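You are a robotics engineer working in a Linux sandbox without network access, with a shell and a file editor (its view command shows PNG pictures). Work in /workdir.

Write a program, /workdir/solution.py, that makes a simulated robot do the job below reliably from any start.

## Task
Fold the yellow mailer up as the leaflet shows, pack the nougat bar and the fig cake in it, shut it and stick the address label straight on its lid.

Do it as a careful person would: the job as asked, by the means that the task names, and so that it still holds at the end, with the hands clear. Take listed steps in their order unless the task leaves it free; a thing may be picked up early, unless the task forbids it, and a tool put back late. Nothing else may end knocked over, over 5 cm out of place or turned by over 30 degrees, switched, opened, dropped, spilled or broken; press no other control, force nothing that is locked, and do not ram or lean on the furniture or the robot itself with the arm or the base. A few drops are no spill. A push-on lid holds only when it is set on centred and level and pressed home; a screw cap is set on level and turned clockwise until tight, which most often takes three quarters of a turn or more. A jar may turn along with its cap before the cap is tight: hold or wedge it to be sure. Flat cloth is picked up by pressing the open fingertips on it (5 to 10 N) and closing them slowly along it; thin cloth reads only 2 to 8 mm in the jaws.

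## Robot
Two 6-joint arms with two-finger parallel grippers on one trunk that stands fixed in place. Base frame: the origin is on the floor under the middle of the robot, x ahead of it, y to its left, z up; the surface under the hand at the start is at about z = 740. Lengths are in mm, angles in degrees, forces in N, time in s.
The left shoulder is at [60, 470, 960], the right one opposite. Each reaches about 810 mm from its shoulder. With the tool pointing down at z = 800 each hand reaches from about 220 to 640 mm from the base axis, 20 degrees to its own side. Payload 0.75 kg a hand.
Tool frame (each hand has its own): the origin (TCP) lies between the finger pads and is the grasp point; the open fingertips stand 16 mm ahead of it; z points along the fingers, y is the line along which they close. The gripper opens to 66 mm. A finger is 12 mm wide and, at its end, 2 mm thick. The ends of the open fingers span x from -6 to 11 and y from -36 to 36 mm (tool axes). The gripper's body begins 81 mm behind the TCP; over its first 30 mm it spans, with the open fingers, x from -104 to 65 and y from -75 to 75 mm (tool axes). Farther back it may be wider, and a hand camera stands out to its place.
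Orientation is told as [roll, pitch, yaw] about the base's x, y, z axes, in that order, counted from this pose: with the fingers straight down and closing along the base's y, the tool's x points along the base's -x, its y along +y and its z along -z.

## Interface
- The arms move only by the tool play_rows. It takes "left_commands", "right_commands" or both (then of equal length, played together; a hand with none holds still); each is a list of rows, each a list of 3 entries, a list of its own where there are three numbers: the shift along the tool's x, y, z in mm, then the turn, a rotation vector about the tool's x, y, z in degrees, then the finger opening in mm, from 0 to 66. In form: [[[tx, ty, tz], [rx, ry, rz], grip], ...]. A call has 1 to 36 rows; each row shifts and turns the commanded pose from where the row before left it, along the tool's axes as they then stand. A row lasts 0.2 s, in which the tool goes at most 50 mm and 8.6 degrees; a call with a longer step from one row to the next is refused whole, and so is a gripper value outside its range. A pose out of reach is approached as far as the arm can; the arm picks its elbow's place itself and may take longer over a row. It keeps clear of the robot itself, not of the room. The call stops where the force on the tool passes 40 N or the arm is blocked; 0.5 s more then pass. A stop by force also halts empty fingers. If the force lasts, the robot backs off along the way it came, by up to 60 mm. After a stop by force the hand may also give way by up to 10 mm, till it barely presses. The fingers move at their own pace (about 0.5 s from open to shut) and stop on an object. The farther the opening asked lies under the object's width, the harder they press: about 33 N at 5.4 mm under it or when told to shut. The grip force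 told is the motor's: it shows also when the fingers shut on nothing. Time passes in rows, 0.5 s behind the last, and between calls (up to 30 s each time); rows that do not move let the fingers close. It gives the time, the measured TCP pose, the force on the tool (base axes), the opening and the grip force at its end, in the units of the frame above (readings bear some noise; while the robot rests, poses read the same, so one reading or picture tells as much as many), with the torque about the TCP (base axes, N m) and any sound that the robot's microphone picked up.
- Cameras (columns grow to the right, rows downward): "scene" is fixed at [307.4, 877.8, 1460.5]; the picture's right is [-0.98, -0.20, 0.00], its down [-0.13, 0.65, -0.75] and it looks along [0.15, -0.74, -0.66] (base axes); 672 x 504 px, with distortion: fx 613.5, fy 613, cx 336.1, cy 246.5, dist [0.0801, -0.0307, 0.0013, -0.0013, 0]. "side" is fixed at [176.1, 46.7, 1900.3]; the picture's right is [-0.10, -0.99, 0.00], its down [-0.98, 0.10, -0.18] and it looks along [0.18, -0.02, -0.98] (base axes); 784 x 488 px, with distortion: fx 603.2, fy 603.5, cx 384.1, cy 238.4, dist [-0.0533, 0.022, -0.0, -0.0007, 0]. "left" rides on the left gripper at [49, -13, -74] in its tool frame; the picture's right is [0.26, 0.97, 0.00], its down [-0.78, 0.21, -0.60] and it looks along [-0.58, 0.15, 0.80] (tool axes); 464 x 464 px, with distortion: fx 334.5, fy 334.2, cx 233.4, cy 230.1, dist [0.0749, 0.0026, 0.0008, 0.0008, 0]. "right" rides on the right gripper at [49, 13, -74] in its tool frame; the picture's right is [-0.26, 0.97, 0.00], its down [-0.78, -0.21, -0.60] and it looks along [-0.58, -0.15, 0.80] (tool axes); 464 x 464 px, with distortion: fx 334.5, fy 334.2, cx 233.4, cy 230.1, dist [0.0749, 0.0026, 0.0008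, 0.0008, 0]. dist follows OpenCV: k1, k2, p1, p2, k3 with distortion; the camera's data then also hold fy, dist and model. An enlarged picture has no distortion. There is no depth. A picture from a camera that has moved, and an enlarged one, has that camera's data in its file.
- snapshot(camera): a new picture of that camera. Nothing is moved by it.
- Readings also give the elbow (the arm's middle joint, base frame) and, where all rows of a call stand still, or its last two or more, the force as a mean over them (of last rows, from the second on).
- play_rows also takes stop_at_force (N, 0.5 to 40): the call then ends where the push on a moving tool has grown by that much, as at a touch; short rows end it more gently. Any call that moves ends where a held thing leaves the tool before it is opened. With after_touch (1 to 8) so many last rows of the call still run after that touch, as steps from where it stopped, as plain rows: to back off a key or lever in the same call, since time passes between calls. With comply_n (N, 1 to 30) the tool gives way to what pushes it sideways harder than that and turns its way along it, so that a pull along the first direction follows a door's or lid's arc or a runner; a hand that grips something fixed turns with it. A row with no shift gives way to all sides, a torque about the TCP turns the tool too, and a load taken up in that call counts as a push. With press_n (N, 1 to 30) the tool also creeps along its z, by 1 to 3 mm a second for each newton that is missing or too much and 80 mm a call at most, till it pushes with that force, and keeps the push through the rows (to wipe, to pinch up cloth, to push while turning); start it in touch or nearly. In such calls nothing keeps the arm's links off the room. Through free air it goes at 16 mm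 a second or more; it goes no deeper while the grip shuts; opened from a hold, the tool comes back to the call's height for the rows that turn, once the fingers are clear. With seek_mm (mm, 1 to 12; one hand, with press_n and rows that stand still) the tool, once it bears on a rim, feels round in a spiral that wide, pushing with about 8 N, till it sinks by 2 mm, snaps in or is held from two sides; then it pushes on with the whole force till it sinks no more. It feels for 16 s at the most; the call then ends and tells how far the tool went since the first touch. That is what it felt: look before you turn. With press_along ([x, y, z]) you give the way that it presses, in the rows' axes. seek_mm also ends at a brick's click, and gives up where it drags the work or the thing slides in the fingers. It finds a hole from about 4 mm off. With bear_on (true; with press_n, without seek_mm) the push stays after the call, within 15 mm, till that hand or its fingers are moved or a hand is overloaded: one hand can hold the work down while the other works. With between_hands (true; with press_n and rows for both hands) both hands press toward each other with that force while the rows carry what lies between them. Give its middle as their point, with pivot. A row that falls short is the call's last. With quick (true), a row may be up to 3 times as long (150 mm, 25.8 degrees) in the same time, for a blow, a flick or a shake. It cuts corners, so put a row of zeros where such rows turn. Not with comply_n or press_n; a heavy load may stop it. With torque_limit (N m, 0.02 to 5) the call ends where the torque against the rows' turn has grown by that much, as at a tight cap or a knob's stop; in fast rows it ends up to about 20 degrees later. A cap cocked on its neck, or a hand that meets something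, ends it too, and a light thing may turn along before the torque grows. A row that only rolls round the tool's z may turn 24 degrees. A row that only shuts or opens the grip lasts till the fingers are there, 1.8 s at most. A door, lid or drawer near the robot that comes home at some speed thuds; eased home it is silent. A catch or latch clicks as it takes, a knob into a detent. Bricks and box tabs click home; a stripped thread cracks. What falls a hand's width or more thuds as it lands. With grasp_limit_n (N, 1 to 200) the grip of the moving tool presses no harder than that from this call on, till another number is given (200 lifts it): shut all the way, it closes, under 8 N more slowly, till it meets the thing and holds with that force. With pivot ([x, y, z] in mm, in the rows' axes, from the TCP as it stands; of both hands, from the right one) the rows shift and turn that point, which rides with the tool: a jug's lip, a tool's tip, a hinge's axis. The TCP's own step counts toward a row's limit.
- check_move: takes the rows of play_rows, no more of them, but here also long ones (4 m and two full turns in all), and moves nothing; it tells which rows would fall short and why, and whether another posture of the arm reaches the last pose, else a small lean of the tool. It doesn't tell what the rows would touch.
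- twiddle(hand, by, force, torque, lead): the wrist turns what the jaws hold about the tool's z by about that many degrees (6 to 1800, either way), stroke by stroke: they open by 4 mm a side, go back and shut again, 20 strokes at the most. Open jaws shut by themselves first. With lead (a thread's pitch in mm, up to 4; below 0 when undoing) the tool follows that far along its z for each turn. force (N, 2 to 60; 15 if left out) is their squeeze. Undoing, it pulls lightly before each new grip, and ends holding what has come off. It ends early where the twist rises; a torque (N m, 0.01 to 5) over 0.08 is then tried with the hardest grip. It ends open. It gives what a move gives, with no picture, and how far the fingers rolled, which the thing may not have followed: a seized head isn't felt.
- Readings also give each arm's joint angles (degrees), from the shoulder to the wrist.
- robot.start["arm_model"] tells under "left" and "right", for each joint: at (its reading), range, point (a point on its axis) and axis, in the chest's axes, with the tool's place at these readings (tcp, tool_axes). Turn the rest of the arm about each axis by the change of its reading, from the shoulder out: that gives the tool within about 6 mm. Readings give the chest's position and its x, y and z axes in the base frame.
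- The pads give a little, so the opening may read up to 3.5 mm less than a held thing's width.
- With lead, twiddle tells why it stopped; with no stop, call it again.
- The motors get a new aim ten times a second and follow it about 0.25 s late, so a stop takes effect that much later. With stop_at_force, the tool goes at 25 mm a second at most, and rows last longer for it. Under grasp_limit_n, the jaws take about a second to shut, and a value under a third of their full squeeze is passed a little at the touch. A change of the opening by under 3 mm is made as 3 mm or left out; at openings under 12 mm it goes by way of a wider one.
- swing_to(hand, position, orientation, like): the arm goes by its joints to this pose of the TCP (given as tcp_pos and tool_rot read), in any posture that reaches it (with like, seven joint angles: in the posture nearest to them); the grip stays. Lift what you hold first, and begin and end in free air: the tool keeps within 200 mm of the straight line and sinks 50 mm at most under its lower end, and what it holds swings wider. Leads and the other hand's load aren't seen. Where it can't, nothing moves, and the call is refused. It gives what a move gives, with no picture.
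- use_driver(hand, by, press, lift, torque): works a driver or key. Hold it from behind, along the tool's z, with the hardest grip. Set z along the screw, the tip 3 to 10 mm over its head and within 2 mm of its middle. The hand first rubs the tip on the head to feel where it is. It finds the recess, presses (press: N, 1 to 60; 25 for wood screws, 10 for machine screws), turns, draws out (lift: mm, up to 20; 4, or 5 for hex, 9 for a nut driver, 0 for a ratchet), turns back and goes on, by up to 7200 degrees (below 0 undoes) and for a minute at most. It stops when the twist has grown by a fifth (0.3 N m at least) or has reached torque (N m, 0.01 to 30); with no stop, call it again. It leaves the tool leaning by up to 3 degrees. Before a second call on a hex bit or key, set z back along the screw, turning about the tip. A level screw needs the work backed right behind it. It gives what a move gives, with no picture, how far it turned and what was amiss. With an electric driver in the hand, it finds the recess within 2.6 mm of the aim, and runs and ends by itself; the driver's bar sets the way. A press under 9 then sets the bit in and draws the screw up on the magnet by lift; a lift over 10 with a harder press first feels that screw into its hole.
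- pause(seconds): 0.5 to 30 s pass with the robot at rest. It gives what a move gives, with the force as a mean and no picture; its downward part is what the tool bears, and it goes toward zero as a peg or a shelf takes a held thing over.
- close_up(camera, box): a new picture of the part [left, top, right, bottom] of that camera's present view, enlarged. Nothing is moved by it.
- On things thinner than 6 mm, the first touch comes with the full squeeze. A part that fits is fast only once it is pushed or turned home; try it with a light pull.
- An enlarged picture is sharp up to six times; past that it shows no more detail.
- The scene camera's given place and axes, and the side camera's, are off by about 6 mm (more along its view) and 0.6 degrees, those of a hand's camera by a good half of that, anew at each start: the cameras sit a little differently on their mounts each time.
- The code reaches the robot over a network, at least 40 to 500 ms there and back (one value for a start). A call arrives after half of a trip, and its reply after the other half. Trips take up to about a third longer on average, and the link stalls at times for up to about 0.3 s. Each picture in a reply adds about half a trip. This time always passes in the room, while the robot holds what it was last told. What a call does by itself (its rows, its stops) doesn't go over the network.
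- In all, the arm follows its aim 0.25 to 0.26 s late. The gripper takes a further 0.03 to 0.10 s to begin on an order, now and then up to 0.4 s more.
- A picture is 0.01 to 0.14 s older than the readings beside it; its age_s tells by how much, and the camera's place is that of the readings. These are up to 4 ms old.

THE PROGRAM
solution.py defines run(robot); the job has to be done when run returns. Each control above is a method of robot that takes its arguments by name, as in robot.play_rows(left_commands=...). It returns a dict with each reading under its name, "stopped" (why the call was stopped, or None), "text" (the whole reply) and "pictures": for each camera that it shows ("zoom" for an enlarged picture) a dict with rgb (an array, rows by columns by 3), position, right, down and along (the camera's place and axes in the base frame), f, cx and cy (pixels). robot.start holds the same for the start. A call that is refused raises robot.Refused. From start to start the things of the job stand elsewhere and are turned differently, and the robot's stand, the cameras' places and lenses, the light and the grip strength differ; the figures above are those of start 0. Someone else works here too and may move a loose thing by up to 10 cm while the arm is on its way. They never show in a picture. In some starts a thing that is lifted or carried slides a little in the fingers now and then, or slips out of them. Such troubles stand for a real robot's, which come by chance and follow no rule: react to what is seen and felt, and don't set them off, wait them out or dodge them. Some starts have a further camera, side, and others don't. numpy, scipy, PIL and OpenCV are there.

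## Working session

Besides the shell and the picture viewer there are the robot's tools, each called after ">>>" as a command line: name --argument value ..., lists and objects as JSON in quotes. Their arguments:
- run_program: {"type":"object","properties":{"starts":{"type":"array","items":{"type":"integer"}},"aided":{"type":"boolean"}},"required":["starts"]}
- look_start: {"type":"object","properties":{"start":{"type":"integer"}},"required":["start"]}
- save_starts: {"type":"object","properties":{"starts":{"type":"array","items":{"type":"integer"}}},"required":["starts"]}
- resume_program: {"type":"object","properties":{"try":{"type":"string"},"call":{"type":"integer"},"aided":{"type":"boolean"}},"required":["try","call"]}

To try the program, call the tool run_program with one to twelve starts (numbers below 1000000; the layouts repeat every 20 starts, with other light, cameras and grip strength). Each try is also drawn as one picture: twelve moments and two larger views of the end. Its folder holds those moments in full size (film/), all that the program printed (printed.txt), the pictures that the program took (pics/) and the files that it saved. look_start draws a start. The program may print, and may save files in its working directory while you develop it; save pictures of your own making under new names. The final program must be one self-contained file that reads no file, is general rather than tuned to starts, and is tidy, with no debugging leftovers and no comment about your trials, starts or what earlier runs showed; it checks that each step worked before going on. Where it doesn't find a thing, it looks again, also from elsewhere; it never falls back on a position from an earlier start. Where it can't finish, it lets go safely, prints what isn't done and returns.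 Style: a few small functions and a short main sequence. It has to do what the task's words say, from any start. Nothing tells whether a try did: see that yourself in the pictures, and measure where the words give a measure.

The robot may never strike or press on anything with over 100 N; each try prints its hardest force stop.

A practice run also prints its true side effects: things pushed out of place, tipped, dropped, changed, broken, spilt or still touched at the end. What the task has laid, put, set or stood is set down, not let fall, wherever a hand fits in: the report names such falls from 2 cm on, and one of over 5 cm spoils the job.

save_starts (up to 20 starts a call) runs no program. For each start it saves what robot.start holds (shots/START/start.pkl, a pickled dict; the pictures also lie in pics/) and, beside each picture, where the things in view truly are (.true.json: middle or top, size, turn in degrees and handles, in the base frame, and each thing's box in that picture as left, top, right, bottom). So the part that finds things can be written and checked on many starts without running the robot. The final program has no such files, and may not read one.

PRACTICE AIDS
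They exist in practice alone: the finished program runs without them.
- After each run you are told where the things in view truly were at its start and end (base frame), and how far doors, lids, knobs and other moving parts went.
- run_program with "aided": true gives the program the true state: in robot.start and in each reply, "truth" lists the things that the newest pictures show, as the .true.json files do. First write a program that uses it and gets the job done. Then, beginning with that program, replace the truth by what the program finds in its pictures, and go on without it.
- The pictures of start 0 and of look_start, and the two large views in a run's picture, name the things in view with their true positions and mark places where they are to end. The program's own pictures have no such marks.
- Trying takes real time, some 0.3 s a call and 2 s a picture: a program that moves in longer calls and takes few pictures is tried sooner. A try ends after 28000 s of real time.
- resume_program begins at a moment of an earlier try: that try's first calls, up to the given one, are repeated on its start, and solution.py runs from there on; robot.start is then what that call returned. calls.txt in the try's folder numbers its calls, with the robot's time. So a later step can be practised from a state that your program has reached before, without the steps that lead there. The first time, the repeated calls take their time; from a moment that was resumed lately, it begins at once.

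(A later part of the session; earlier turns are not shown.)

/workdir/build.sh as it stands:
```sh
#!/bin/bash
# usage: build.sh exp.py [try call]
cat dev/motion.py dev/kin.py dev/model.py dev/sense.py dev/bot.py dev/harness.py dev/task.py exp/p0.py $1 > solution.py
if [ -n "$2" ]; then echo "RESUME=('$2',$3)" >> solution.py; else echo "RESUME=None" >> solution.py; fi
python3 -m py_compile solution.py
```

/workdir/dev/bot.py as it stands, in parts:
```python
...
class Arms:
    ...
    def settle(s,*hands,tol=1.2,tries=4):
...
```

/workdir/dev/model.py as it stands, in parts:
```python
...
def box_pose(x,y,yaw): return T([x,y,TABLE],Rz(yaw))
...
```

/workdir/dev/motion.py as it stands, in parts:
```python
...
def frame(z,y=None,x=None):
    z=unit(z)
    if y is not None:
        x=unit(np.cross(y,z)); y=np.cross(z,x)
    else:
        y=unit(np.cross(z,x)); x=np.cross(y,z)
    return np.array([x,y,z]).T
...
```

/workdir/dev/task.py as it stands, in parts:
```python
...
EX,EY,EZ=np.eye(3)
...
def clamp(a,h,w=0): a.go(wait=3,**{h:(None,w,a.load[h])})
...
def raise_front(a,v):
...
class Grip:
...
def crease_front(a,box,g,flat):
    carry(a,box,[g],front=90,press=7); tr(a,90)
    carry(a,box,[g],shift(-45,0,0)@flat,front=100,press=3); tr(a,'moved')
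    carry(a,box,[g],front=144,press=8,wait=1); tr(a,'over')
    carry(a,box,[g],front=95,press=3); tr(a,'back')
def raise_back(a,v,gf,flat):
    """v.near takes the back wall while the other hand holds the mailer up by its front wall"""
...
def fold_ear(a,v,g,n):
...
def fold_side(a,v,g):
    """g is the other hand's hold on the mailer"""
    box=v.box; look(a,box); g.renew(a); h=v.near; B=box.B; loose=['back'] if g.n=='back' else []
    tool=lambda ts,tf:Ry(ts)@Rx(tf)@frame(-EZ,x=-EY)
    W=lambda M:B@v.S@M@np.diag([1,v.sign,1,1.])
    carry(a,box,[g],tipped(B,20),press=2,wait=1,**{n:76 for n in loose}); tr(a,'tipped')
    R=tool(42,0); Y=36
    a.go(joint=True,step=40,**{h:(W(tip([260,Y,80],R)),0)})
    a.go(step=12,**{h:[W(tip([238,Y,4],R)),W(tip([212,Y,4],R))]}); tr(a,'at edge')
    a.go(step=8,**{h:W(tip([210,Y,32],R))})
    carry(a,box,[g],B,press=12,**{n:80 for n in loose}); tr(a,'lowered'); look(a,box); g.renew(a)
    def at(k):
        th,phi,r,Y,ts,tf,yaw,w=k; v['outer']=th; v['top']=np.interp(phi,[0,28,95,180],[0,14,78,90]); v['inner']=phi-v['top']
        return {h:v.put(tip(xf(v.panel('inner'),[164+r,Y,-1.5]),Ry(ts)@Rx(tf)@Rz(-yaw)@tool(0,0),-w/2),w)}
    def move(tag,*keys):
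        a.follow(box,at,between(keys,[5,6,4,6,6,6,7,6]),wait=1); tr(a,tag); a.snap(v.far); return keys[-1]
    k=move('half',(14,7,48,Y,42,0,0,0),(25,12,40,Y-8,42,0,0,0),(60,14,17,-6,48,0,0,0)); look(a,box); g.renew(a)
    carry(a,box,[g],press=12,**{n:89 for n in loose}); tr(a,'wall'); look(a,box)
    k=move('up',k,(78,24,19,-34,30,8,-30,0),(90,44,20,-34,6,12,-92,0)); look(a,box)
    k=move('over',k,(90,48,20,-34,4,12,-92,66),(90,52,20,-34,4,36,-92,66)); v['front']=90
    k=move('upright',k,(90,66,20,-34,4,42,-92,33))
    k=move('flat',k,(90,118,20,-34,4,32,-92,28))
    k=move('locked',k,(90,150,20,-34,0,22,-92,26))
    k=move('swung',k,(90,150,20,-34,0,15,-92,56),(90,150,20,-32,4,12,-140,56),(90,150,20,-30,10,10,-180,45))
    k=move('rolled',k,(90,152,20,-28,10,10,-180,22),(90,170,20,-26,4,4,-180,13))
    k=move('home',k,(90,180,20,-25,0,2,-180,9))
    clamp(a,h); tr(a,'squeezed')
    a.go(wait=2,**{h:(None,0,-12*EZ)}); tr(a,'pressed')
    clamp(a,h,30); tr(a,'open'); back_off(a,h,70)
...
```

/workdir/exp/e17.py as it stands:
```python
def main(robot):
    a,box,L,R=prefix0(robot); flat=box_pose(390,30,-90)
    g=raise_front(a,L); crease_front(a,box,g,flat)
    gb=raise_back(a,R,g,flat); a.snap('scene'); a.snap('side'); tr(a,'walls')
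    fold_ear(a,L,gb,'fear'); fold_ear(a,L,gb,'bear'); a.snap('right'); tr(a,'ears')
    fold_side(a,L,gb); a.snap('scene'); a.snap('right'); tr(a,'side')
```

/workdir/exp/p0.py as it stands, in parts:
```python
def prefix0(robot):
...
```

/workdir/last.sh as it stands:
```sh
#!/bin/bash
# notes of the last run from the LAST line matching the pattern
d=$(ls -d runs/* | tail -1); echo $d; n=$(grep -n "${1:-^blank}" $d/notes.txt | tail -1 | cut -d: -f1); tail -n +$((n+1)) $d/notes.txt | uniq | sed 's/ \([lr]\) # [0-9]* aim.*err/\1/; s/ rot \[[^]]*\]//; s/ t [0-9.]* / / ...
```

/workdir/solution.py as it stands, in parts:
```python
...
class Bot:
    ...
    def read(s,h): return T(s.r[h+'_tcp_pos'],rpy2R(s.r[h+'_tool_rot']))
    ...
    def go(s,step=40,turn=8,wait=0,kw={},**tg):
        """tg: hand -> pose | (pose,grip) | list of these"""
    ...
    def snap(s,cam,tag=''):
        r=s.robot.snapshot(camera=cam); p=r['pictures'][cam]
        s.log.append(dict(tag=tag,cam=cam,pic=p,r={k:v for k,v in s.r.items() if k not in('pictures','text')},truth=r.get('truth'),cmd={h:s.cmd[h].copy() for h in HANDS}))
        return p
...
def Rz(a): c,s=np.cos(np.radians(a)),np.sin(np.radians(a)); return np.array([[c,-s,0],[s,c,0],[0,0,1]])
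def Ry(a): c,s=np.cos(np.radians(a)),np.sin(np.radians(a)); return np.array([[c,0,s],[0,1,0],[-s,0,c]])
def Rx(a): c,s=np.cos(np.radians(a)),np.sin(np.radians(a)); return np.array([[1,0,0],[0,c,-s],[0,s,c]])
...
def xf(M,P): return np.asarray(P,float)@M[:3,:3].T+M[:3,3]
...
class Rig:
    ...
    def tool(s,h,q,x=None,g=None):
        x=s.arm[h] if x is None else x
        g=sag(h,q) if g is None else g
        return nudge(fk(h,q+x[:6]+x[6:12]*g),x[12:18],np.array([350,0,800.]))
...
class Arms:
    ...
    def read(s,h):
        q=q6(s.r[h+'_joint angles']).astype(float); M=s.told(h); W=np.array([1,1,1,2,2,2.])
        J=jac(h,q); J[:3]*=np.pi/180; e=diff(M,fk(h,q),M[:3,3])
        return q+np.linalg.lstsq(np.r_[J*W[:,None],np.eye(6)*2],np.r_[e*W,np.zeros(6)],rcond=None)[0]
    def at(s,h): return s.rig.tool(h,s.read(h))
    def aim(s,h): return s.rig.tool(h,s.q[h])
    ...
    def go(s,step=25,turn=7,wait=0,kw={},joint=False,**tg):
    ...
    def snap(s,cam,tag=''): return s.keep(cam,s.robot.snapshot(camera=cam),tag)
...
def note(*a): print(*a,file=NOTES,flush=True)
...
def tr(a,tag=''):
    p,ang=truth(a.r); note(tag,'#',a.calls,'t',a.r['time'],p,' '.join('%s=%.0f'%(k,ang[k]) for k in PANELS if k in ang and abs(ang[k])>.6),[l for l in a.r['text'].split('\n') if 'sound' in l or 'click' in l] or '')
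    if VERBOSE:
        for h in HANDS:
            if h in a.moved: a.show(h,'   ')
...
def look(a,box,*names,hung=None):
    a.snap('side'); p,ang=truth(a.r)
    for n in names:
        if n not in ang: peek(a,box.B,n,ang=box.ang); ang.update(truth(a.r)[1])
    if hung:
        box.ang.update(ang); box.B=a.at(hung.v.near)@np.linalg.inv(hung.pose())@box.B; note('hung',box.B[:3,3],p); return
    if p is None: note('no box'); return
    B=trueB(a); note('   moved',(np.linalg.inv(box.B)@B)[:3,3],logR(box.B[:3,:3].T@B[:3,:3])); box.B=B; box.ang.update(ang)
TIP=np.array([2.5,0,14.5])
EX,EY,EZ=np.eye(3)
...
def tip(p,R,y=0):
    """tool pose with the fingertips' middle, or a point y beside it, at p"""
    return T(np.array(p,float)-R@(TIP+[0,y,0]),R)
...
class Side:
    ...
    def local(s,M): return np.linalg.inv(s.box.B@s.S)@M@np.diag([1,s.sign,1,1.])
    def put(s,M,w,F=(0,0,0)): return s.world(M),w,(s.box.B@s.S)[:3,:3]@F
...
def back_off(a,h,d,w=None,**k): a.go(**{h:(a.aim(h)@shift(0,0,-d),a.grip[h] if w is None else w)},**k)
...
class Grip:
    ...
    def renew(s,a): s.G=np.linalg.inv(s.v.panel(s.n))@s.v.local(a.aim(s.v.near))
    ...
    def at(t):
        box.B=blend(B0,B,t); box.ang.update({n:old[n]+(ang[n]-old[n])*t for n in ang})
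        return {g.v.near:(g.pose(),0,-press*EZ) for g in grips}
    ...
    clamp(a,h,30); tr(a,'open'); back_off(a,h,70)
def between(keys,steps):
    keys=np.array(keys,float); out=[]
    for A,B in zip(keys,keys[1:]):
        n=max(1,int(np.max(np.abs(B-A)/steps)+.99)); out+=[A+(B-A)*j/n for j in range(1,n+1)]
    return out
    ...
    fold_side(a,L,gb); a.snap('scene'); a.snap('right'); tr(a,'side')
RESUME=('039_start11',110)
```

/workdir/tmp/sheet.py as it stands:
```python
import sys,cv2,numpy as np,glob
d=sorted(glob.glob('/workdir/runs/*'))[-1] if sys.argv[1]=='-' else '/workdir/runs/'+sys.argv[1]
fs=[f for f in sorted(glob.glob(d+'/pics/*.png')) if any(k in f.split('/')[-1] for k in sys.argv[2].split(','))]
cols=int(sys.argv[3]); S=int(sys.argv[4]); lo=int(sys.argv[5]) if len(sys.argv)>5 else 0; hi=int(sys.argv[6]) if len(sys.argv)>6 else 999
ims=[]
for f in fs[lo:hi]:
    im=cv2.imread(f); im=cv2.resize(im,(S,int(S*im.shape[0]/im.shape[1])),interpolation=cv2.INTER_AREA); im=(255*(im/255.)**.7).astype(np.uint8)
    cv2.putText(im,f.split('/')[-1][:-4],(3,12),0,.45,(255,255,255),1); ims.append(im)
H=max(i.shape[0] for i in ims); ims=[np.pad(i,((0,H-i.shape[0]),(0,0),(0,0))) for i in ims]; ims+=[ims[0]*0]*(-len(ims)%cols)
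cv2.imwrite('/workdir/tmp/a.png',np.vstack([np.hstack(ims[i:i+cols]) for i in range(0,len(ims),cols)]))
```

```bash
cd /workdir && ls runs/041_start11/pics | tail -15; python3 - <<'E'
import pickle
s,t=pickle.load(open('runs/041_start11/tape.pkl','rb'))
for x in t[132][2].get('truth'): print(x)
print(t[133][2]['text'])
E
```

```text
163_right.png
166_right.json
166_right.png
168_right.json
168_right.png
170_right.json
170_right.png
173_right.json
173_right.png
175_right.json
175_right.png
181_scene.json
181_scene.png
182_right.json
182_right.png
{'name': 'yellow mailer', 'centre': [449.0, 26.0, 741.0], 'size': [196.0, 118.0, 3.0], 'yaw': -89.0, 'tilt': 0, 'foot_top_z': [740.0, 743.0]}
{'name': 'nougat bar', 'centre': [501.0, 412.0, 748.0], 'size': [135.0, 45.0, 17.0], 'yaw': 69.0, 'tilt': 0, 'foot_top_z': [740.0, 757.0]}
{'name': 'yellow mailer inside', 'top': [453.0, 26.0, 743.0], 'size': [152.0, 91.0], 'yaw': -89.0}
{'name': 'fig cake', 'centre': [291.0, 330.0, 749.0], 'size': [100.0, 50.0, 18.0], 'yaw': 147.0, 'tilt': 0, 'foot_top_z': [740.0, 758.0]}
{'name': 'address label', 'centre': [477.0, -396.0, 816.0], 'size': [76.0, 50.0, 0.0], 'yaw': -68.0, 'tilt': 0, 'foot_top_z': [815.0, 816.0]}
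{'name': 'yellow mailer left front ear', 'centre': [412.0, 121.0, 772.0], 'handles': [[433.0, 121.0, 769.0]], 'moves': 'turns', 'axis': [0.07, 0.0, -1.0], 'pivot': [386.0, 120.0, 772.0], 'now': 89.5, 'shut_open': [90.0, 0.0]}
{'name': 'yellow mailer right back ear', 'centre': [509.0, -94.0, 770.0], 'handles': [[510.0, -115.0, 766.0]], 'moves': 'turns', 'axis': [0.02, 0.0, -1.0], 'pivot': [509.0, -68.0, 772.0], 'now': 0.1, 'shut_open': [90.0, 0.0]}
{'name': 'yellow mailer left wall top', 'centre': [447.0, 121.0, 800.0], 'moves': 'turns', 'axis': [1.0, 0.02, 0.0], 'pivot': [447.0, 125.0, 800.0], 'now': 97.7, 'shut_open': [90.0, 0.0]}
{'name': 'yellow mailer left outer wall', 'centre': [447.0, 125.0, 771.0], 'moves': 'turns', 'axis': [1.0, 0.02, 0.0], 'pivot': [447.0, 124.0, 742.0], 'now': 89.5, 'shut_open': [90.0, 0.0]}
{'name': 'yellow mailer left inner wall', 'centre': [447.0, 108.0, 772.0], 'handles': [[448.0, 101.0, 753.0]], 'moves': 'turns', 'axis': [1.0, 0.02, 0.0], 'pivot': [447.0, 118.0, 800.0], 'now': 62.3, 'shut_open': [90.0, 0.0]}
{'name': 'yellow mailer right outer wall', 'centre': [451.0, -102.0, 742.0], 'moves': 'turns', 'axis': [-1.0, -0.02, 0.0], 'pivot': [451.0, -72.0, 741.0], 'now': 0.2, 'shut_open': [90.0, 0.0]}
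{'name': 'yellow mailer left back ear', 'centre': [479.0, 122.0, 769.0], 'handles': [[459.0, 122.0, 765.0]], 'moves': 'turns', 'axis': [-0.02, 0.0, 1.0], 'pivot': [506.0, 122.0, 772.0], 'now': 89.5, 'shut_open': [90.0, 0.0]}
{'name': 'yellow mailer right lid wing', 'centre': [507.0, -82.0, 859.0], 'handles': [[506.0, -102.0, 871.0]], 'moves': 'turns', 'axis': [0.02, 0.0, -1.0], 'pivot': [507.0, -60.0, 856.0], 'now': 0.9, 'shut_open': [90.0, 0.0]}
{'name': 'yellow mailer back wall', 'centre': [507.0, 27.0, 771.0], 'moves': 'turns', 'axis': [0.02, -1.0, 0.0], 'pivot': [508.0, 27.0, 741.0], 'now': 91.3, 'shut_open': [90.0, 0.0]}
{'name': 'yellow mailer right wall top', 'centre': [452.0, -135.0, 742.0], 'moves': 'turns', 'axis': [-1.0, -0.02, 0.0], 'pivot': [452.0, -131.0, 742.0], 'now': 0.0, 'shut_open': [90.0, 0.0]}
{'name': 'yellow mailer front wall', 'centre': [388.0, 25.0, 771.0], 'moves': 'turns', 'axis': [-0.02, 1.0, 0.0], 'pivot': [390.0, 25.0, 742.0], 'now': 85.7, 'shut_open': [90.0, 0.0]}
time: 286.4
left_tcp_pos: [409.7, 118.4, 799.3]
left_tool_rot: [-2.6, 4.6, -174.2]
left_force: [-8.8, 9.6, 5.0]
left_mean force: [-9.56, 10.83, 5.18]
left_moment: [-0.68, -0.28, -0.29]
left_width: 14.3
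left_gripper_force: 31.9
left_joint angles: [47.3, 39.4, 0.0, 81.8, -6.2, 58.2, -123.7]
left_elbow: [221.0, 296.1, 1154.1]
right_tcp_pos: [514.3, -66.1, 786.3]
right_tool_rot: [-2.4, -57.8, 90.9]
right_force: [0.5, -2.0, 0.1]
right_mean force: [0.7, -2.19, 0.43]
right_moment: [0.05, 0.19, 0.16]
right_width: 2.0
right_gripper_force: 32.2
right_joint angles: [27.6, 54.2, 0.0, 76.2, 79.6, 48.5, -119.3]
right_elbow: [306.2, -341.0, 1087.0]
left joints allow a turn about the tool's z of: [50.0, -290.0]
chest position: [-0.2, 0.2, 959.9]
chest axes: [[1.0, 0.0, 0.0001], [0.0, 1.0, 0.0], [-0.0001, 0.0, 1.0]]
```

View /workdir/runs/041_start11/pics/175_right.png

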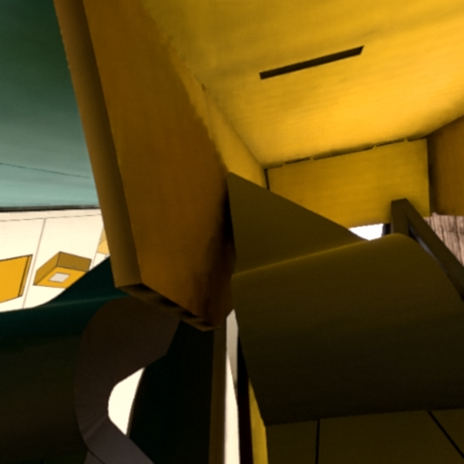

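```bash
cd /workdir && python3 - <<'E'
import cv2,numpy as np
a=cv2.imread('runs/041_start11/pics/175_right.png')
import glob
fs=sorted(glob.glob('runs/040_start11/pics/*right.png')); print(fs[-4:])
b=cv2.imread(fs[-2])
im=np.hstack([a,b]); im=(255*(im/255.)**.6).astype(np.uint8)
cv2.imwrite('tmp/a.png',cv2.resize(im,None,fx=1.5,fy=1.5,interpolation=cv2.INTER_CUBIC))
E
```

```text
['runs/040_start11/pics/172_right.png', 'runs/040_start11/pics/174_right.png', 'runs/040_start11/pics/181_right.png']
```

View /workdir/tmp/a.png

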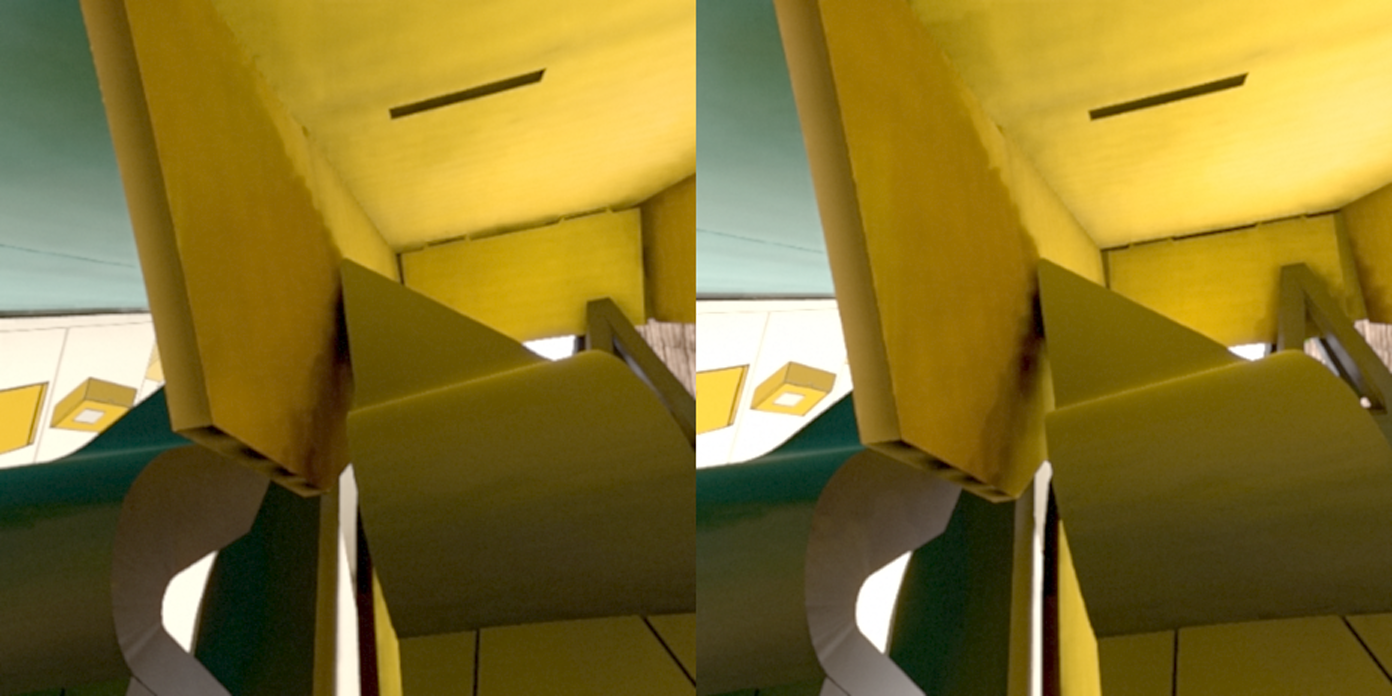

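```bash
cd /workdir && ls runs/040_start11 | head -20; tail -12 runs/040_start11/calls.txt | cut -c1-150; grep -n "k=move\|squeezed\|pressed" runs/040_start11/*.py; tail -22 runs/040_start11/notes.txt | cut -c1-220
```

```text
calls.txt
film
film.png
notes.txt
pics
printed.txt
solution.py
tape.pkl
127 274.5 s play_rows
128 274.7 s snapshot
129 278.3 s play_rows
130 283.7 s snapshot
131 287.0 s play_rows
132 287.1 s snapshot
133 288.6 s play_rows
134 290.1 s play_rows
135 291.7 s play_rows
136 293.2 s play_rows
137 293.3 s snapshot
138 293.5 s snapshot
613:    k=move('half',(14,7,48,Y,42,0,0,0),(60,28,42,-6,42,0,0,0)); look(a,box); g.renew(a)
615:    k=move('up',k,(75,35,38,-34,24,8,-30,0),(90,48,35,-34,6,12,-98,0)); look(a,box)
616:    k=move('over',k,(90,52,35,-34,4,12,-98,66),(90,60,35,-34,4,38,-98,66)); v['front']=90
617:    k=move('upright',k,(90,76,35,-34,4,42,-98,34))
618:    k=move('flat',k,(90,105,35,-34,4,30,-98,29))
619:    k=move('locked',k,(90,130,35,-34,4,20,-98,27))
620:    k=move('swung',k,(90,130,35,-34,4,15,-98,60),(90,130,35,-32,8,12,-140,62),(90,130,35,-30,17,12,-180,60))
621:    k=move('rolled',k,(90,135,35,-28,17,12,-180,38),(90,160,35,-26,10,6,-180,22))
622:    k=move('home',k,(90,180,35,-25,0,2,-180,9))
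623:    clamp(a,h); tr(a,'squeezed')
624:    a.go(wait=2,**{h:(None,0,-12*EZ)}); tr(a,'pressed')
over # 119 t 263.0 ([440.0, 26.0, 741.0], -86.0, 0) front=67 back=92 bearR=1 wingR=2 outerL=90 topL=36 innerL=22 bearL=90 fearL=95 
    l # 119 aim [370.1  84.8 816.2] err [4.  3.5 1. ] rot [ 0.4 -0.6  0.4] F [1.2 0.8 5.2] w 66.0 0.3
upright # 121 t 265.8 ([443.0, 27.0, 741.0], -88.0, 0) front=89 back=92 bearR=1 wingR=2 outerL=90 topL=53 innerL=22 bearL=90 fearL=90 
    l # 121 aim [383.1  78.5 814.4] err [1.5 1.1 0.8] rot [ 0.4 -0.6  0.1] F [-4.6  7.8  4.8] w 34.3 0.5
flat # 123 t 267.8 ([444.0, 27.0, 741.0], -88.0, 0) front=87 back=92 bearR=1 wingR=2 outerL=90 topL=68 innerL=33 bearL=90 fearL=90 
    l # 123 aim [385.7  76.7 800.6] err [ 1.2 -1.3  2.4] rot [-0.  -0.7 -0.2] F [-7.3  8.3  7.2] w 28.9 0.7
locked # 125 t 269.8 ([444.0, 27.0, 741.0], -88.0, 0) front=87 back=92 bearR=1 wingR=2 outerL=90 topL=68 innerL=57 bearL=90 fearL=90 
    l # 125 aim [387.4  82.7 789.9] err [ 1.8 -3.4  3.2] rot [ 0.  -0.6 -0.6] F [-6.6  7.6  5.9] w 26.5 1.1
swung # 127 t 274.5 ([444.0, 29.0, 741.0], -89.0, 0) front=82 back=92 bearR=1 wingR=1 outerL=88 topL=71 innerL=49 bearL=90 fearL=89 
    l # 127 aim [401.5 116.5 785.3] err [ 0.5 -2.5  2.5] rot [-0.1 -0.3 -0.2] F [ 6.2 -8.7 -4. ] w 60.5 0.3
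rolled # 129 t 278.3 ([447.0, 25.0, 742.0], -89.0, 0) front=82 back=92 bearR=1 wingR=1 outerL=89 topL=67 innerL=94 bearL=90 fearL=90 
    l # 129 aim [409.9 114.2 781.1] err [0. 0. 0.] rot [0. 0. 0.] F [-3.9  4.1 -0.4] w 21.8 0.3
home # 131 t 287.0 ([448.0, 24.0, 742.0], -88.0, 0) front=83 back=92 bearR=1 wingR=1 outerL=90 topL=67 innerL=113 bearL=90 fearL=90 
    l # 131 aim [410.1 114.9 780.7] err [0. 0. 0.] rot [0. 0. 0.] F [ 1.1 -1.8  0.6] w 9.2 3.7
squeezed # 133 t 288.6 ([448.0, 24.0, 742.0], -88.0, 0) front=83 back=92 bearR=1 wingR=1 outerL=90 topL=67 innerL=113 bearL=90 fearL=90 
    l # 133 aim [410.1 114.9 780.7] err [ 0.2 -0.  -0. ] rot [ 0.1 -0.1 -0.1] F [-4.1  6.4  3.6] w 8.5 30.6
pressed # 134 t 290.1 ([448.0, 24.0, 742.0], -88.0, 0) front=83 back=92 bearR=1 wingR=1 outerL=90 topL=67 innerL=113 bearL=90 fearL=90 
    l # 134 aim [410.1 114.9 780.7] err [ 0.3 -0.1  0.1] rot [ 0.2 -0.1 -0.3] F [-8.7 10.8 17.8] w 8.2 31.2
open # 135 t 291.7 ([448.0, 24.0, 742.0], -89.0, 0) front=83 back=92 bearR=1 wingR=1 outerL=90 topL=66 innerL=104 bearL=90 fearL=90 
    l # 135 aim [410.1 114.9 780.7] err [ -4.4   2.1 -13.7] rot [1.3 1.  0.1] F [-4.1  4.9  6.5] w 30.3 0.4
side # 138 t 293.2 ([452.0, 27.0, 743.0], -91.0, 1) back=92 bearR=1 wingR=1 outerL=52 topL=41 innerL=65 bearL=89 fearL=75 wingL=-1 
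    l # 138 aim [407.2 114.4 850.6] err [-0.3 -1.4 -1.2] rot [-0.1 -0.   0.2] F [ 0.   0.8 -5.8] w 30.3 0.1
```

```bash
cd /workdir && python3 - <<'E'
s=open('runs/040_start11/solution.py').read()
old=s[s.index("    a.go(wait=2,**{h:(None,0,-12*EZ)}); tr(a,'pressed')"):s.index("def between")]
new='''    look(a,box); g.renew(a)
    M=v.local(a.at(h)); p=xf(M,TIP+[0,-4.2,0]); note('tip',p)
    def push(w,ts,N,D):
        R=Ry(ts)@Rx(2)@Rz(180)@tool(0,0)
        a.go(wait=2,**{h:v.put(tip(p,R,-w/2),w,[N,0,-D]),v.far:(a.aim(v.far),0,B[:3,:3]@[N*.6,0,-12])}); tr(a,'push %d %d'%(N,D))
    push(14,-3,8,0); push(24,-8,10,4); push(24,-8,12,12); a.snap(v.far); push(24,-8,16,18); a.snap(v.far); push(24,-8,18,24); a.snap(v.far)
    push(24,-8,-6,0); back_off(a,h,70,40)
'''
s=s.replace(old,new); s=s[:s.index('RESUME=(')]+"RESUME=('040_start11',133)\n"
open('solution.py','w').write(s)
E
grep -n "strict" solution.py | head
```

```text
292:        s.robot=robot; s.rig=rig; s.r=robot.start; s.log=[]; s.calls=0; s.strict=False; s.dry=False; s.moved=[]
323:                if s.strict and 'held thing' not in s.r['text']: raise Fail('stopped')
645:    box=Box(trueB(a)); a.strict=True
```

>>> resume_program --try "040_start11" --call 133 --aided true

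```text
start 11: the program ran to its end; ended at 305 s after 13 calls; force stops 0; side effects: sweets box back is still touched; picture: runs/042_start11/film.png
truly, at the start (base frame, mm): yellow mailer middle [333.0, -6.0, 741.0], turned -96.0 degrees; nougat bar middle [501.0, 412.0, 748.0], turned 69.0 degrees; yellow mailer inside top [337.0, -7.0, 743.0], turned -96.0 degrees; fig cake middle [291.0, 330.0, 749.0], turned 147.0 degrees; address label middle [477.0, -396.0, 816.0], turned -68.0 degrees; yellow mailer left inner wall middle [353.0, 186.0, 741.0], turned to 0.0 degrees (shut 90.0, open 0.0); yellow mailer left wall top middle [349.0, 154.0, 741.0], turned to 0.0 degrees (shut 90.0, open 0.0); yellow mailer left outer wall middle [346.0, 121.0, 741.0], turned to -0.0 degrees (shut 90.0, open 0.0); yellow mailer left back ear middle [432.0, 105.0, 741.0], turned to 0.0 degrees (shut 90.0, open 0.0); yellow mailer right outer wall middle [319.0, -134.0, 741.0], turned to -0.0 degrees (shut 90.0, open 0.0); yellow mailer right wall top middle [316.0, -166.0, 741.0], turned to 0.0 degrees (shut 90.0, open 0.0); yellow mailer right back ear middle [407.0, -136.0, 741.0], turned to 0.0 degrees (shut 90.0, open 0.0); yellow mailer left front ear middle [258.0, 123.0, 741.0], turned to -0.0 degrees (shut 90.0, open 0.0); yellow mailer right inner wall middle [313.0, -198.0, 741.0], turned to 0.0 degrees (shut 90.0, open 0.0); yellow mailer right front ear middle [233.0, -118.0, 741.0], turned to -0.0 degrees (shut 90.0, open 0.0); yellow mailer back wall middle [421.0, -16.0, 741.0], turned to -0.0 degrees (shut 90.0, open 0.0)
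truly, at the end (base frame, mm): yellow mailer middle [446.0, 31.0, 743.0], turned -90.0 degrees; nougat bar middle [501.0, 412.0, 748.0], turned 69.0 degrees; yellow mailer inside top [450.0, 31.0, 745.0], turned -90.0 degrees; fig cake middle [291.0, 330.0, 749.0], turned 147.0 degrees; address label middle [477.0, -396.0, 816.0], turned -68.0 degrees; yellow mailer right back ear middle [502.0, -90.0, 771.0], turned to 1.3 degrees (shut 90.0, open 0.0); yellow mailer left inner wall middle [445.0, 139.0, 807.0], turned to 67.1 degrees (shut 90.0, open 0.0); yellow mailer right outer wall middle [446.0, -97.0, 742.0], turned to 0.5 degrees (shut 90.0, open 0.0); yellow mailer left front ear middle [403.0, 133.0, 778.0], turned to 74.4 degrees (shut 90.0, open 0.0); yellow mailer right lid wing middle [498.0, -78.0, 860.0], turned to 1.4 degrees (shut 90.0, open 0.0); yellow mailer left wall top middle [446.0, 166.0, 794.0], turned to 40.7 degrees (shut 90.0, open 0.0); yellow mailer back wall middle [503.0, 31.0, 774.0], turned to 92.3 degrees (shut 90.0, open 0.0); yellow mailer right wall top middle [445.0, -129.0, 742.0], turned to 0.0 degrees (shut 90.0, open 0.0); yellow mailer left lid wing middle [500.0, 139.0, 862.0], turned to -1.4 degrees (shut 90.0, open 0.0); yellow mailer left outer wall middle [446.0, 148.0, 767.0], turned to 51.3 degrees (shut 90.0, open 0.0); yellow mailer left back ear middle [478.0, 127.0, 772.0], turned to 88.3 degrees (shut 90.0, open 0.0)
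truly, parts that move: yellow mailer left inner wall turns from 90 (shut) to 0 (open) degrees: 0 at the start, 0 to 113.2 on the way, 67.1 at the end; yellow mailer left wall top turns from 90 (shut) to 0 (open) degrees: 0 at the start, 0 to 68.3 on the way, 40.7 at the end; yellow mailer left outer wall turns from 90 (shut) to 0 (open) degrees: -0 at the start, -0 to 90.2 on the way, 51.3 at the end; yellow mailer left back ear turns from 90 (shut) to 0 (open) degrees: 0 at the start, 0 to 89.7 on the way, 88.3 at the end; yellow mailer right outer wall turns from 90 (shut) to 0 (open) degrees: -0 at the start, -0 to 0.5 on the way, 0.5 at the end; yellow mailer right wall top turns from 90 (shut) to 0 (open) degrees: 0 at the start, 0 to 0 on the way, 0 at the end; yellow mailer right back ear turns from 90 (shut) to 0 (open) degrees: 0 at the start, 0 to 1.3 on the way, 1.3 at the end; yellow mailer left front ear turns from 90 (shut) to 0 (open) degrees: -0 at the start, -0 to 89.9 on the way, 74.4 at the end
STOP 129 stopped in row 10 (left hand): the held thing left the tool; the commanded pose is now the measured one []
STOP 131 stopped in row 5 (left hand): the held thing left the tool; the commanded pose is now the measured one []
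```

```bash
cd /workdir && ./last.sh '^home'
```

```text
runs/042_start11
 l [0. 0. 0.] F [ 1.1 -1.8 0.6] w 9.2 3.7
squeezed # 133 ([448, 24, 742], -88, 0) front=83 back=92 outerL=90 topL=67 innerL=113 bearL=90 fearL=90  | l [ 0.2 -0. -0. ] F [-4.1 6.4 3.6] w 8.5 30.6
 moved [3.6 7.8 0. ] [ 0. 0. -2.]
tip [ 91.5 -34.7 26.2]
push 8 0 # 135 ([450, 25, 742], -90, 0) front=83 back=91 outerL=90 topL=67 innerL=113 bearL=90 fearL=90  | l [ 3.7 2.9 -0.5] F [-6.8 4.3 2.6] w 15.0 3.0 | r [ 1.3 -5.4 -2.1] F [-0.3 4.3 1.9] w 2.0 32.1
push 10 4 # 136 ([451, 27, 742], -91, 0) front=83 back=91 outerL=90 topL=67 innerL=113 bearL=90 fearL=90  | l [ 4.4 4.7 -2.7] F [-3.9 1.4 3.7] w 25.2 3.2 | r [ 0.6 -5. -2. ] F [-0.5 5.8 1.5] w 2.0 32.1
push 12 12 # 137 ([450, 27, 742], -91, 0) front=83 back=91 outerL=90 topL=68 innerL=112 bearL=90 fearL=90  | l [ 2.9 5.5 -8.1] F [-0.6 -5. 8.1] w 25.2 4.0 | r [ 0.1 -4.6 -2.2] F [1.9 8.1 0.6] w 2.0 32.4
push 16 18 # 139 ([450, 28, 742], -92, 0) front=83 back=91 outerL=90 topL=68 innerL=112 bearL=90 fearL=90  | l [ 1.1 7.2 -13.8] F [ 3.1 -12.4 10.1] w 25.8 5.9 | r [-1.2 -4.1 -2.4] F [-2.6 9. 1.1] w 2.0 32.3
push 18 24 # 141 ([450, 29, 742], -92, 0) front=83 back=91 outerL=90 topL=68 innerL=112 bearL=90 fearL=90  | l [ 1. 7.6 -14.3] F [-1.1 -8.7 15.3] w 25.8 6.2 | r [-1.6 -4. -2.9] F [-4.5 9. 0.8] w 2.0 32.3
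push -6 0 # 143 ([444, 30, 742], -90, 1) front=83 back=92 outerL=90 topL=66 innerL=104 bearL=90 fearL=90  | l [ -7.3 -2.7 -14.8] F [ 2.5 -1.4 -4. ] w 24.1 0.3 | r [-3.7 -0.1 -1.9] F [-3.9 -2.1 2.2] w 2.0 32.9
side # 146 ([446, 31, 743], -90, 1) back=92 outerL=51 topL=41 innerL=67 bearL=88 fearL=74  | l [-0.6 -1. 0. ] F [-0.1 -1. -5.3] w 40.1 0.1
```

```bash
cd /workdir && python3 - <<'E'
s=open('dev/task.py').read()
old=s[s.index("    k=move('rolled',k,(90,152,20"):s.index("def between")]
new='''    look(a,box,'topL'); g.renew(a)
    k=move('deep',k,(90,138,32,-30,8,8,-180,52),(90,140,45,-30,6,6,-180,52)); look(a,box,'topL')
    k=move('rolled',k,(90,160,46,-28,3,4,-180,27)); look(a,box,'topL')
    k=move('home',k,(90,170,46,-26,0,2,-180,17)); look(a,box,'topL')
    k=move('home',k,(90,180,46,-25,0,2,-180,9)); look(a,box,'topL')
    clamp(a,h); tr(a,'squeezed'); a.snap(v.far)
    clamp(a,h,30); tr(a,'open'); back_off(a,h,70)
'''
open('dev/task.py','w').write(s.replace(old,new))
E
./build.sh exp/e17.py 041_start11 128
```

```text
(no output)
```

>>> resume_program --try "041_start11" --call 128 --aided true

```text
start 11: the program ran to its end; ended at 300 s after 20 calls; force stops 0; side effects: sweets box back is still touched; picture: runs/043_start11/film.png
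truly, at the start (base frame, mm): yellow mailer middle [333.0, -6.0, 741.0], turned -96.0 degrees; nougat bar middle [501.0, 412.0, 748.0], turned 69.0 degrees; yellow mailer inside top [337.0, -7.0, 743.0], turned -96.0 degrees; fig cake middle [291.0, 330.0, 749.0], turned 147.0 degrees; address label middle [477.0, -396.0, 816.0], turned -68.0 degrees; yellow mailer left inner wall middle [353.0, 186.0, 741.0], turned to 0.0 degrees (shut 90.0, open 0.0); yellow mailer left wall top middle [349.0, 154.0, 741.0], turned to 0.0 degrees (shut 90.0, open 0.0); yellow mailer left outer wall middle [346.0, 121.0, 741.0], turned to -0.0 degrees (shut 90.0, open 0.0); yellow mailer left back ear middle [432.0, 105.0, 741.0], turned to 0.0 degrees (shut 90.0, open 0.0); yellow mailer right outer wall middle [319.0, -134.0, 741.0], turned to -0.0 degrees (shut 90.0, open 0.0); yellow mailer right wall top middle [316.0, -166.0, 741.0], turned to 0.0 degrees (shut 90.0, open 0.0); yellow mailer right back ear middle [407.0, -136.0, 741.0], turned to 0.0 degrees (shut 90.0, open 0.0); yellow mailer left front ear middle [258.0, 123.0, 741.0], turned to -0.0 degrees (shut 90.0, open 0.0); yellow mailer right inner wall middle [313.0, -198.0, 741.0], turned to 0.0 degrees (shut 90.0, open 0.0); yellow mailer right front ear middle [233.0, -118.0, 741.0], turned to -0.0 degrees (shut 90.0, open 0.0); yellow mailer back wall middle [421.0, -16.0, 741.0], turned to -0.0 degrees (shut 90.0, open 0.0)
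truly, at the end (base frame, mm): yellow mailer middle [450.0, 29.0, 742.0], turned -91.0 degrees; nougat bar middle [501.0, 412.0, 748.0], turned 69.0 degrees; yellow mailer inside top [454.0, 29.0, 743.0], turned -91.0 degrees; fig cake middle [291.0, 330.0, 749.0], turned 147.0 degrees; address label middle [477.0, -396.0, 816.0], turned -68.0 degrees; yellow mailer right back ear middle [507.0, -93.0, 770.0], turned to 0.1 degrees (shut 90.0, open 0.0); yellow mailer left wall top middle [451.0, 124.0, 802.0], turned to 75.0 degrees (shut 90.0, open 0.0); yellow mailer left front ear middle [415.0, 124.0, 773.0], turned to 89.5 degrees (shut 90.0, open 0.0); yellow mailer left inner wall middle [451.0, 120.0, 773.0], turned to 104.0 degrees (shut 90.0, open 0.0); yellow mailer left outer wall middle [451.0, 127.0, 771.0], turned to 89.7 degrees (shut 90.0, open 0.0); yellow mailer right outer wall middle [449.0, -99.0, 742.0], turned to 0.2 degrees (shut 90.0, open 0.0); yellow mailer right lid wing middle [505.0, -81.0, 859.0], turned to 0.9 degrees (shut 90.0, open 0.0); yellow mailer left lid wing middle [508.0, 137.0, 859.0], turned to -0.8 degrees (shut 90.0, open 0.0); yellow mailer back wall middle [508.0, 28.0, 771.0], turned to 91.3 degrees (shut 90.0, open 0.0); yellow mailer left back ear middle [483.0, 123.0, 769.0], turned to 89.6 degrees (shut 90.0, open 0.0); yellow mailer right wall top middle [449.0, -132.0, 742.0], turned to 0.0 degrees (shut 90.0, open 0.0)
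truly, parts that move: yellow mailer left inner wall turns from 90 (shut) to 0 (open) degrees: 0 at the start, 0 to 107.7 on the way, 104 at the end; yellow mailer left wall top turns from 90 (shut) to 0 (open) degrees: 0 at the start, 0 to 91.8 on the way, 75 at the end; yellow mailer left outer wall turns from 90 (shut) to 0 (open) degrees: -0 at the start, -0 to 90.4 on the way, 89.7 at the end; yellow mailer left back ear turns from 90 (shut) to 0 (open) degrees: 0 at the start, 0 to 90 on the way, 89.6 at the end; yellow mailer right outer wall turns from 90 (shut) to 0 (open) degrees: -0 at the start, -0 to 0.4 on the way, 0.2 at the end; yellow mailer right wall top turns from 90 (shut) to 0 (open) degrees: 0 at the start, 0 to 0 on the way, 0 at the end; yellow mailer right back ear turns from 90 (shut) to 0 (open) degrees: 0 at the start, 0 to 0.1 on the way, 0.1 at the end; yellow mailer left front ear turns from 90 (shut) to 0 (open) degrees: -0 at the start, -0 to 95 on the way, 89.5 at the end
```

```bash
cd /workdir && ./last.sh '^locked'
```

```text
runs/043_start11
 l [ 2.6 -3.2 5.9] F [-4.1 5.9 7. ] w 27.5 2.1
swung # 127 ([445, 30, 741], -89, 0) front=85 back=91 outerL=87 innerL=38 bearL=89 fearL=89  | l [-0.2 -1.8 4.5] F [ 0.6 -2.7 -1. ] w 45.6 1.2
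 moved [-2.7 4.2 0. ] [ 0. 0. -3.]
deep # 130 ([446, 30, 741], -89, 0) front=84 back=91 outerL=87 topL=82 innerL=52 bearL=89 fearL=89  | l [ 1.6 -2.3 2.8] F [-7.4 7.4 4.6] w 52.4 0.6
 moved [0. 1. 0.] [0. 0. 0.]
rolled # 133 ([446, 30, 741], -89, 0) front=84 back=91 outerL=89 topL=92 innerL=65 bearL=90 fearL=89  | l [ 1.1 -0.2 1. ] F [-9.2 9.2 5.9] w 27.2 2.2
 moved [0. 0. 0.] [0. 0. 0.]
home # 136 ([447, 29, 741], -90, 0) front=84 back=91 outerL=89 topL=90 innerL=73 bearL=90 fearL=89  | l [ 0.6 -1. 2.4] F [-10. 9.6 6.2] w 21.4 24.4
 moved [1. 1. 0.] [ 0. 0. -1.]
let go 139 stopped in row 3 (left hand): th
home # 140 ([450, 29, 741], -91, 0) front=83 back=91 outerL=90 topL=74 innerL=106 bearL=90 fearL=90  | l [1.7 1.5 3.1] F [ 4. -3.8 8.4] w 9.2 6.4
 moved [0. 3. 0.] [ 0. 0. -1.]
squeezed # 143 ([450, 29, 742], -91, 0) front=83 back=91 outerL=90 topL=75 innerL=105 bearL=90 fearL=90  | l [1.7 1.5 2.8] F [ 4. -4.9 8.7] w 8.2 32.3
open # 145 ([450, 29, 742], -91, 0) front=83 back=91 outerL=90 topL=75 innerL=104 bearL=90 fearL=90  | l [1.2 1.2 2.4] F [-1.9 1.1 3. ] w 30.3 0.1
side # 148 ([450, 29, 742], -91, 0) back=91 outerL=90 topL=75 innerL=104 bearL=90 fearL=90  | l [ 2.6 2.5 -0.6] F [-0.6 1. -5.6] w 30.3 0.1
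```

```bash
cd /workdir && python3 - <<'E'
import pickle
s,t=pickle.load(open('runs/043_start11/tape.pkl','rb'))
keys=set()
for i,(n,k,r) in enumerate(t[128:],129):
    extra={a:b for a,b in r.items() if not a.startswith(('left','right','chest')) and a not in('text','truth','pictures','time')}
    print(i,n,extra,[l for l in r['text'].split('\n') if not l.startswith(('left','right','chest','time'))][:3] if n=='play_rows' else '')
E
python3 tmp/sheet.py - right,scene 4 350
```

```text
129 snapshot {'stopped': None, 'taken': ''} 
130 play_rows {'stopped': None} []
131 snapshot {'stopped': None, 'taken': ''} 
132 snapshot {'stopped': None, 'taken': ''} 
133 play_rows {'stopped': None} []
134 snapshot {'stopped': None, 'taken': ''} 
135 snapshot {'stopped': None, 'taken': ''} 
136 play_rows {'stopped': None} []
137 snapshot {'stopped': None, 'taken': ''} 
138 snapshot {'stopped': None, 'taken': ''} 
139 play_rows {'stopped': 'stopped in row 3 (left hand): the held thing left the tool; the commanded pose is now the measured one', 'stopped in row 3 (left hand)': 'the held thing left the tool; the commanded pose is now the measured one'} ['stopped in row 3 (left hand): the held thing left the tool; the commanded pose is now the measured one']
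140 play_rows {'stopped': None} []
141 snapshot {'stopped': None, 'taken': ''} 
142 snapshot {'stopped': None, 'taken': ''} 
143 play_rows {'stopped': None} []
144 snapshot {'stopped': None, 'taken': ''} 
145 play_rows {'stopped': None} []
146 play_rows {'stopped': None} []
147 snapshot {'stopped': None, 'taken': ''} 
148 snapshot {'stopped': None, 'taken': ''} 
```

View /workdir/tmp/a.png

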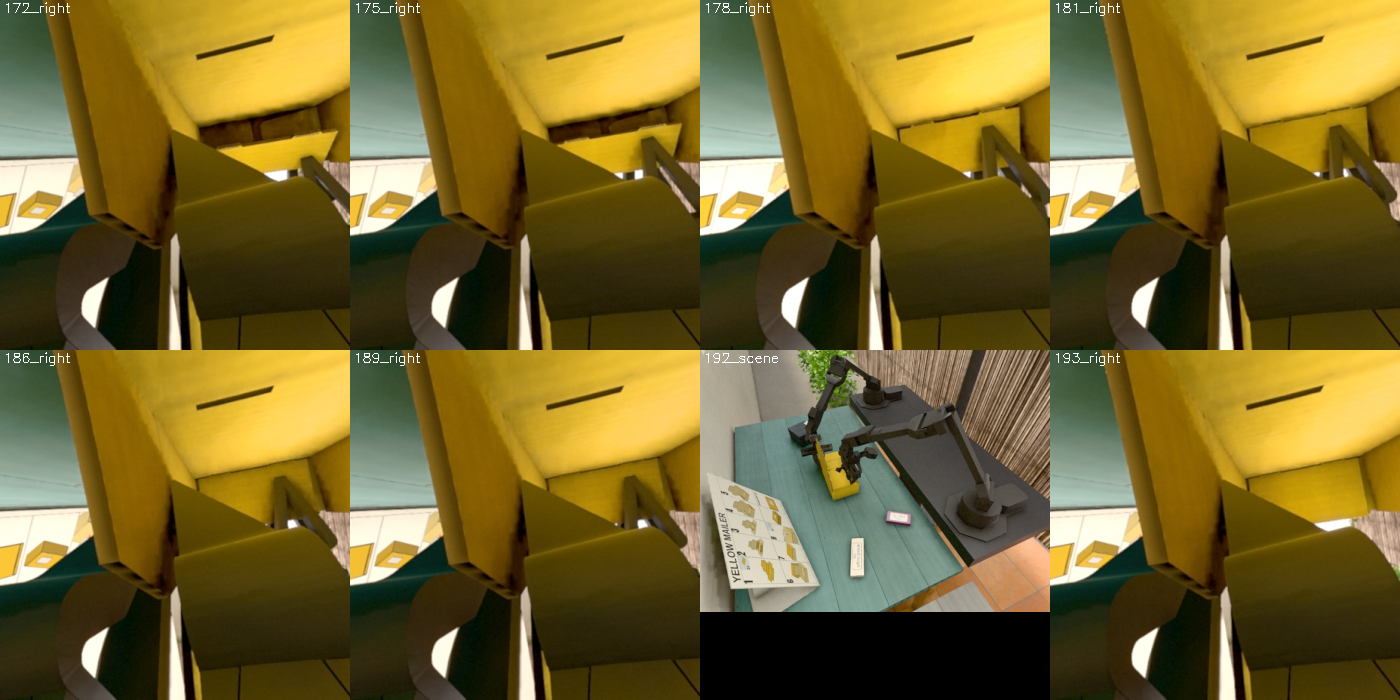

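```bash
cd /workdir
cat > exp/e18.py <<'E'
def main(robot):
    a,box,L,R=prefix0(robot); flat=box_pose(390,30,-90)
    g=raise_front(a,L); crease_front(a,box,g,flat)
    gb=raise_back(a,R,g,flat); a.snap('scene'); a.snap('side'); tr(a,'walls')
    fold_ear(a,L,gb,'fear'); fold_ear(a,L,gb,'bear'); a.snap('right'); tr(a,'ears')
    fold_side(a,L,gb); a.snap('scene'); a.snap('right'); tr(a,'side')
    look(a,box); v=L; h=v.near; Rr=frame(-EZ,x=-EX)@Rz(0)
    Rr=frame(-EZ,x=EY)
    a.go(**{h:v.put(tip([92,-15,75],Rr),0)}); a.go(**{h:v.put(tip([92,-15,68],Rr),0)}); a.settle(h)
    for f in (5,12,20,26):
        a.go(step=4,wait=1,**{h:v.put(tip([92,-15,62],Rr),0,-f*EZ)}); tr(a,'press %d'%f); note([l for l in a.r['text'].split('\n') if not l.startswith(('left','right','chest','time'))])
    a.go(**{h:v.put(tip([92,-15,100],Rr),0)}); a.snap('right'); tr(a,'end')
E
./build.sh exp/e18.py 043_start11 148
```

```text
(no output)
```

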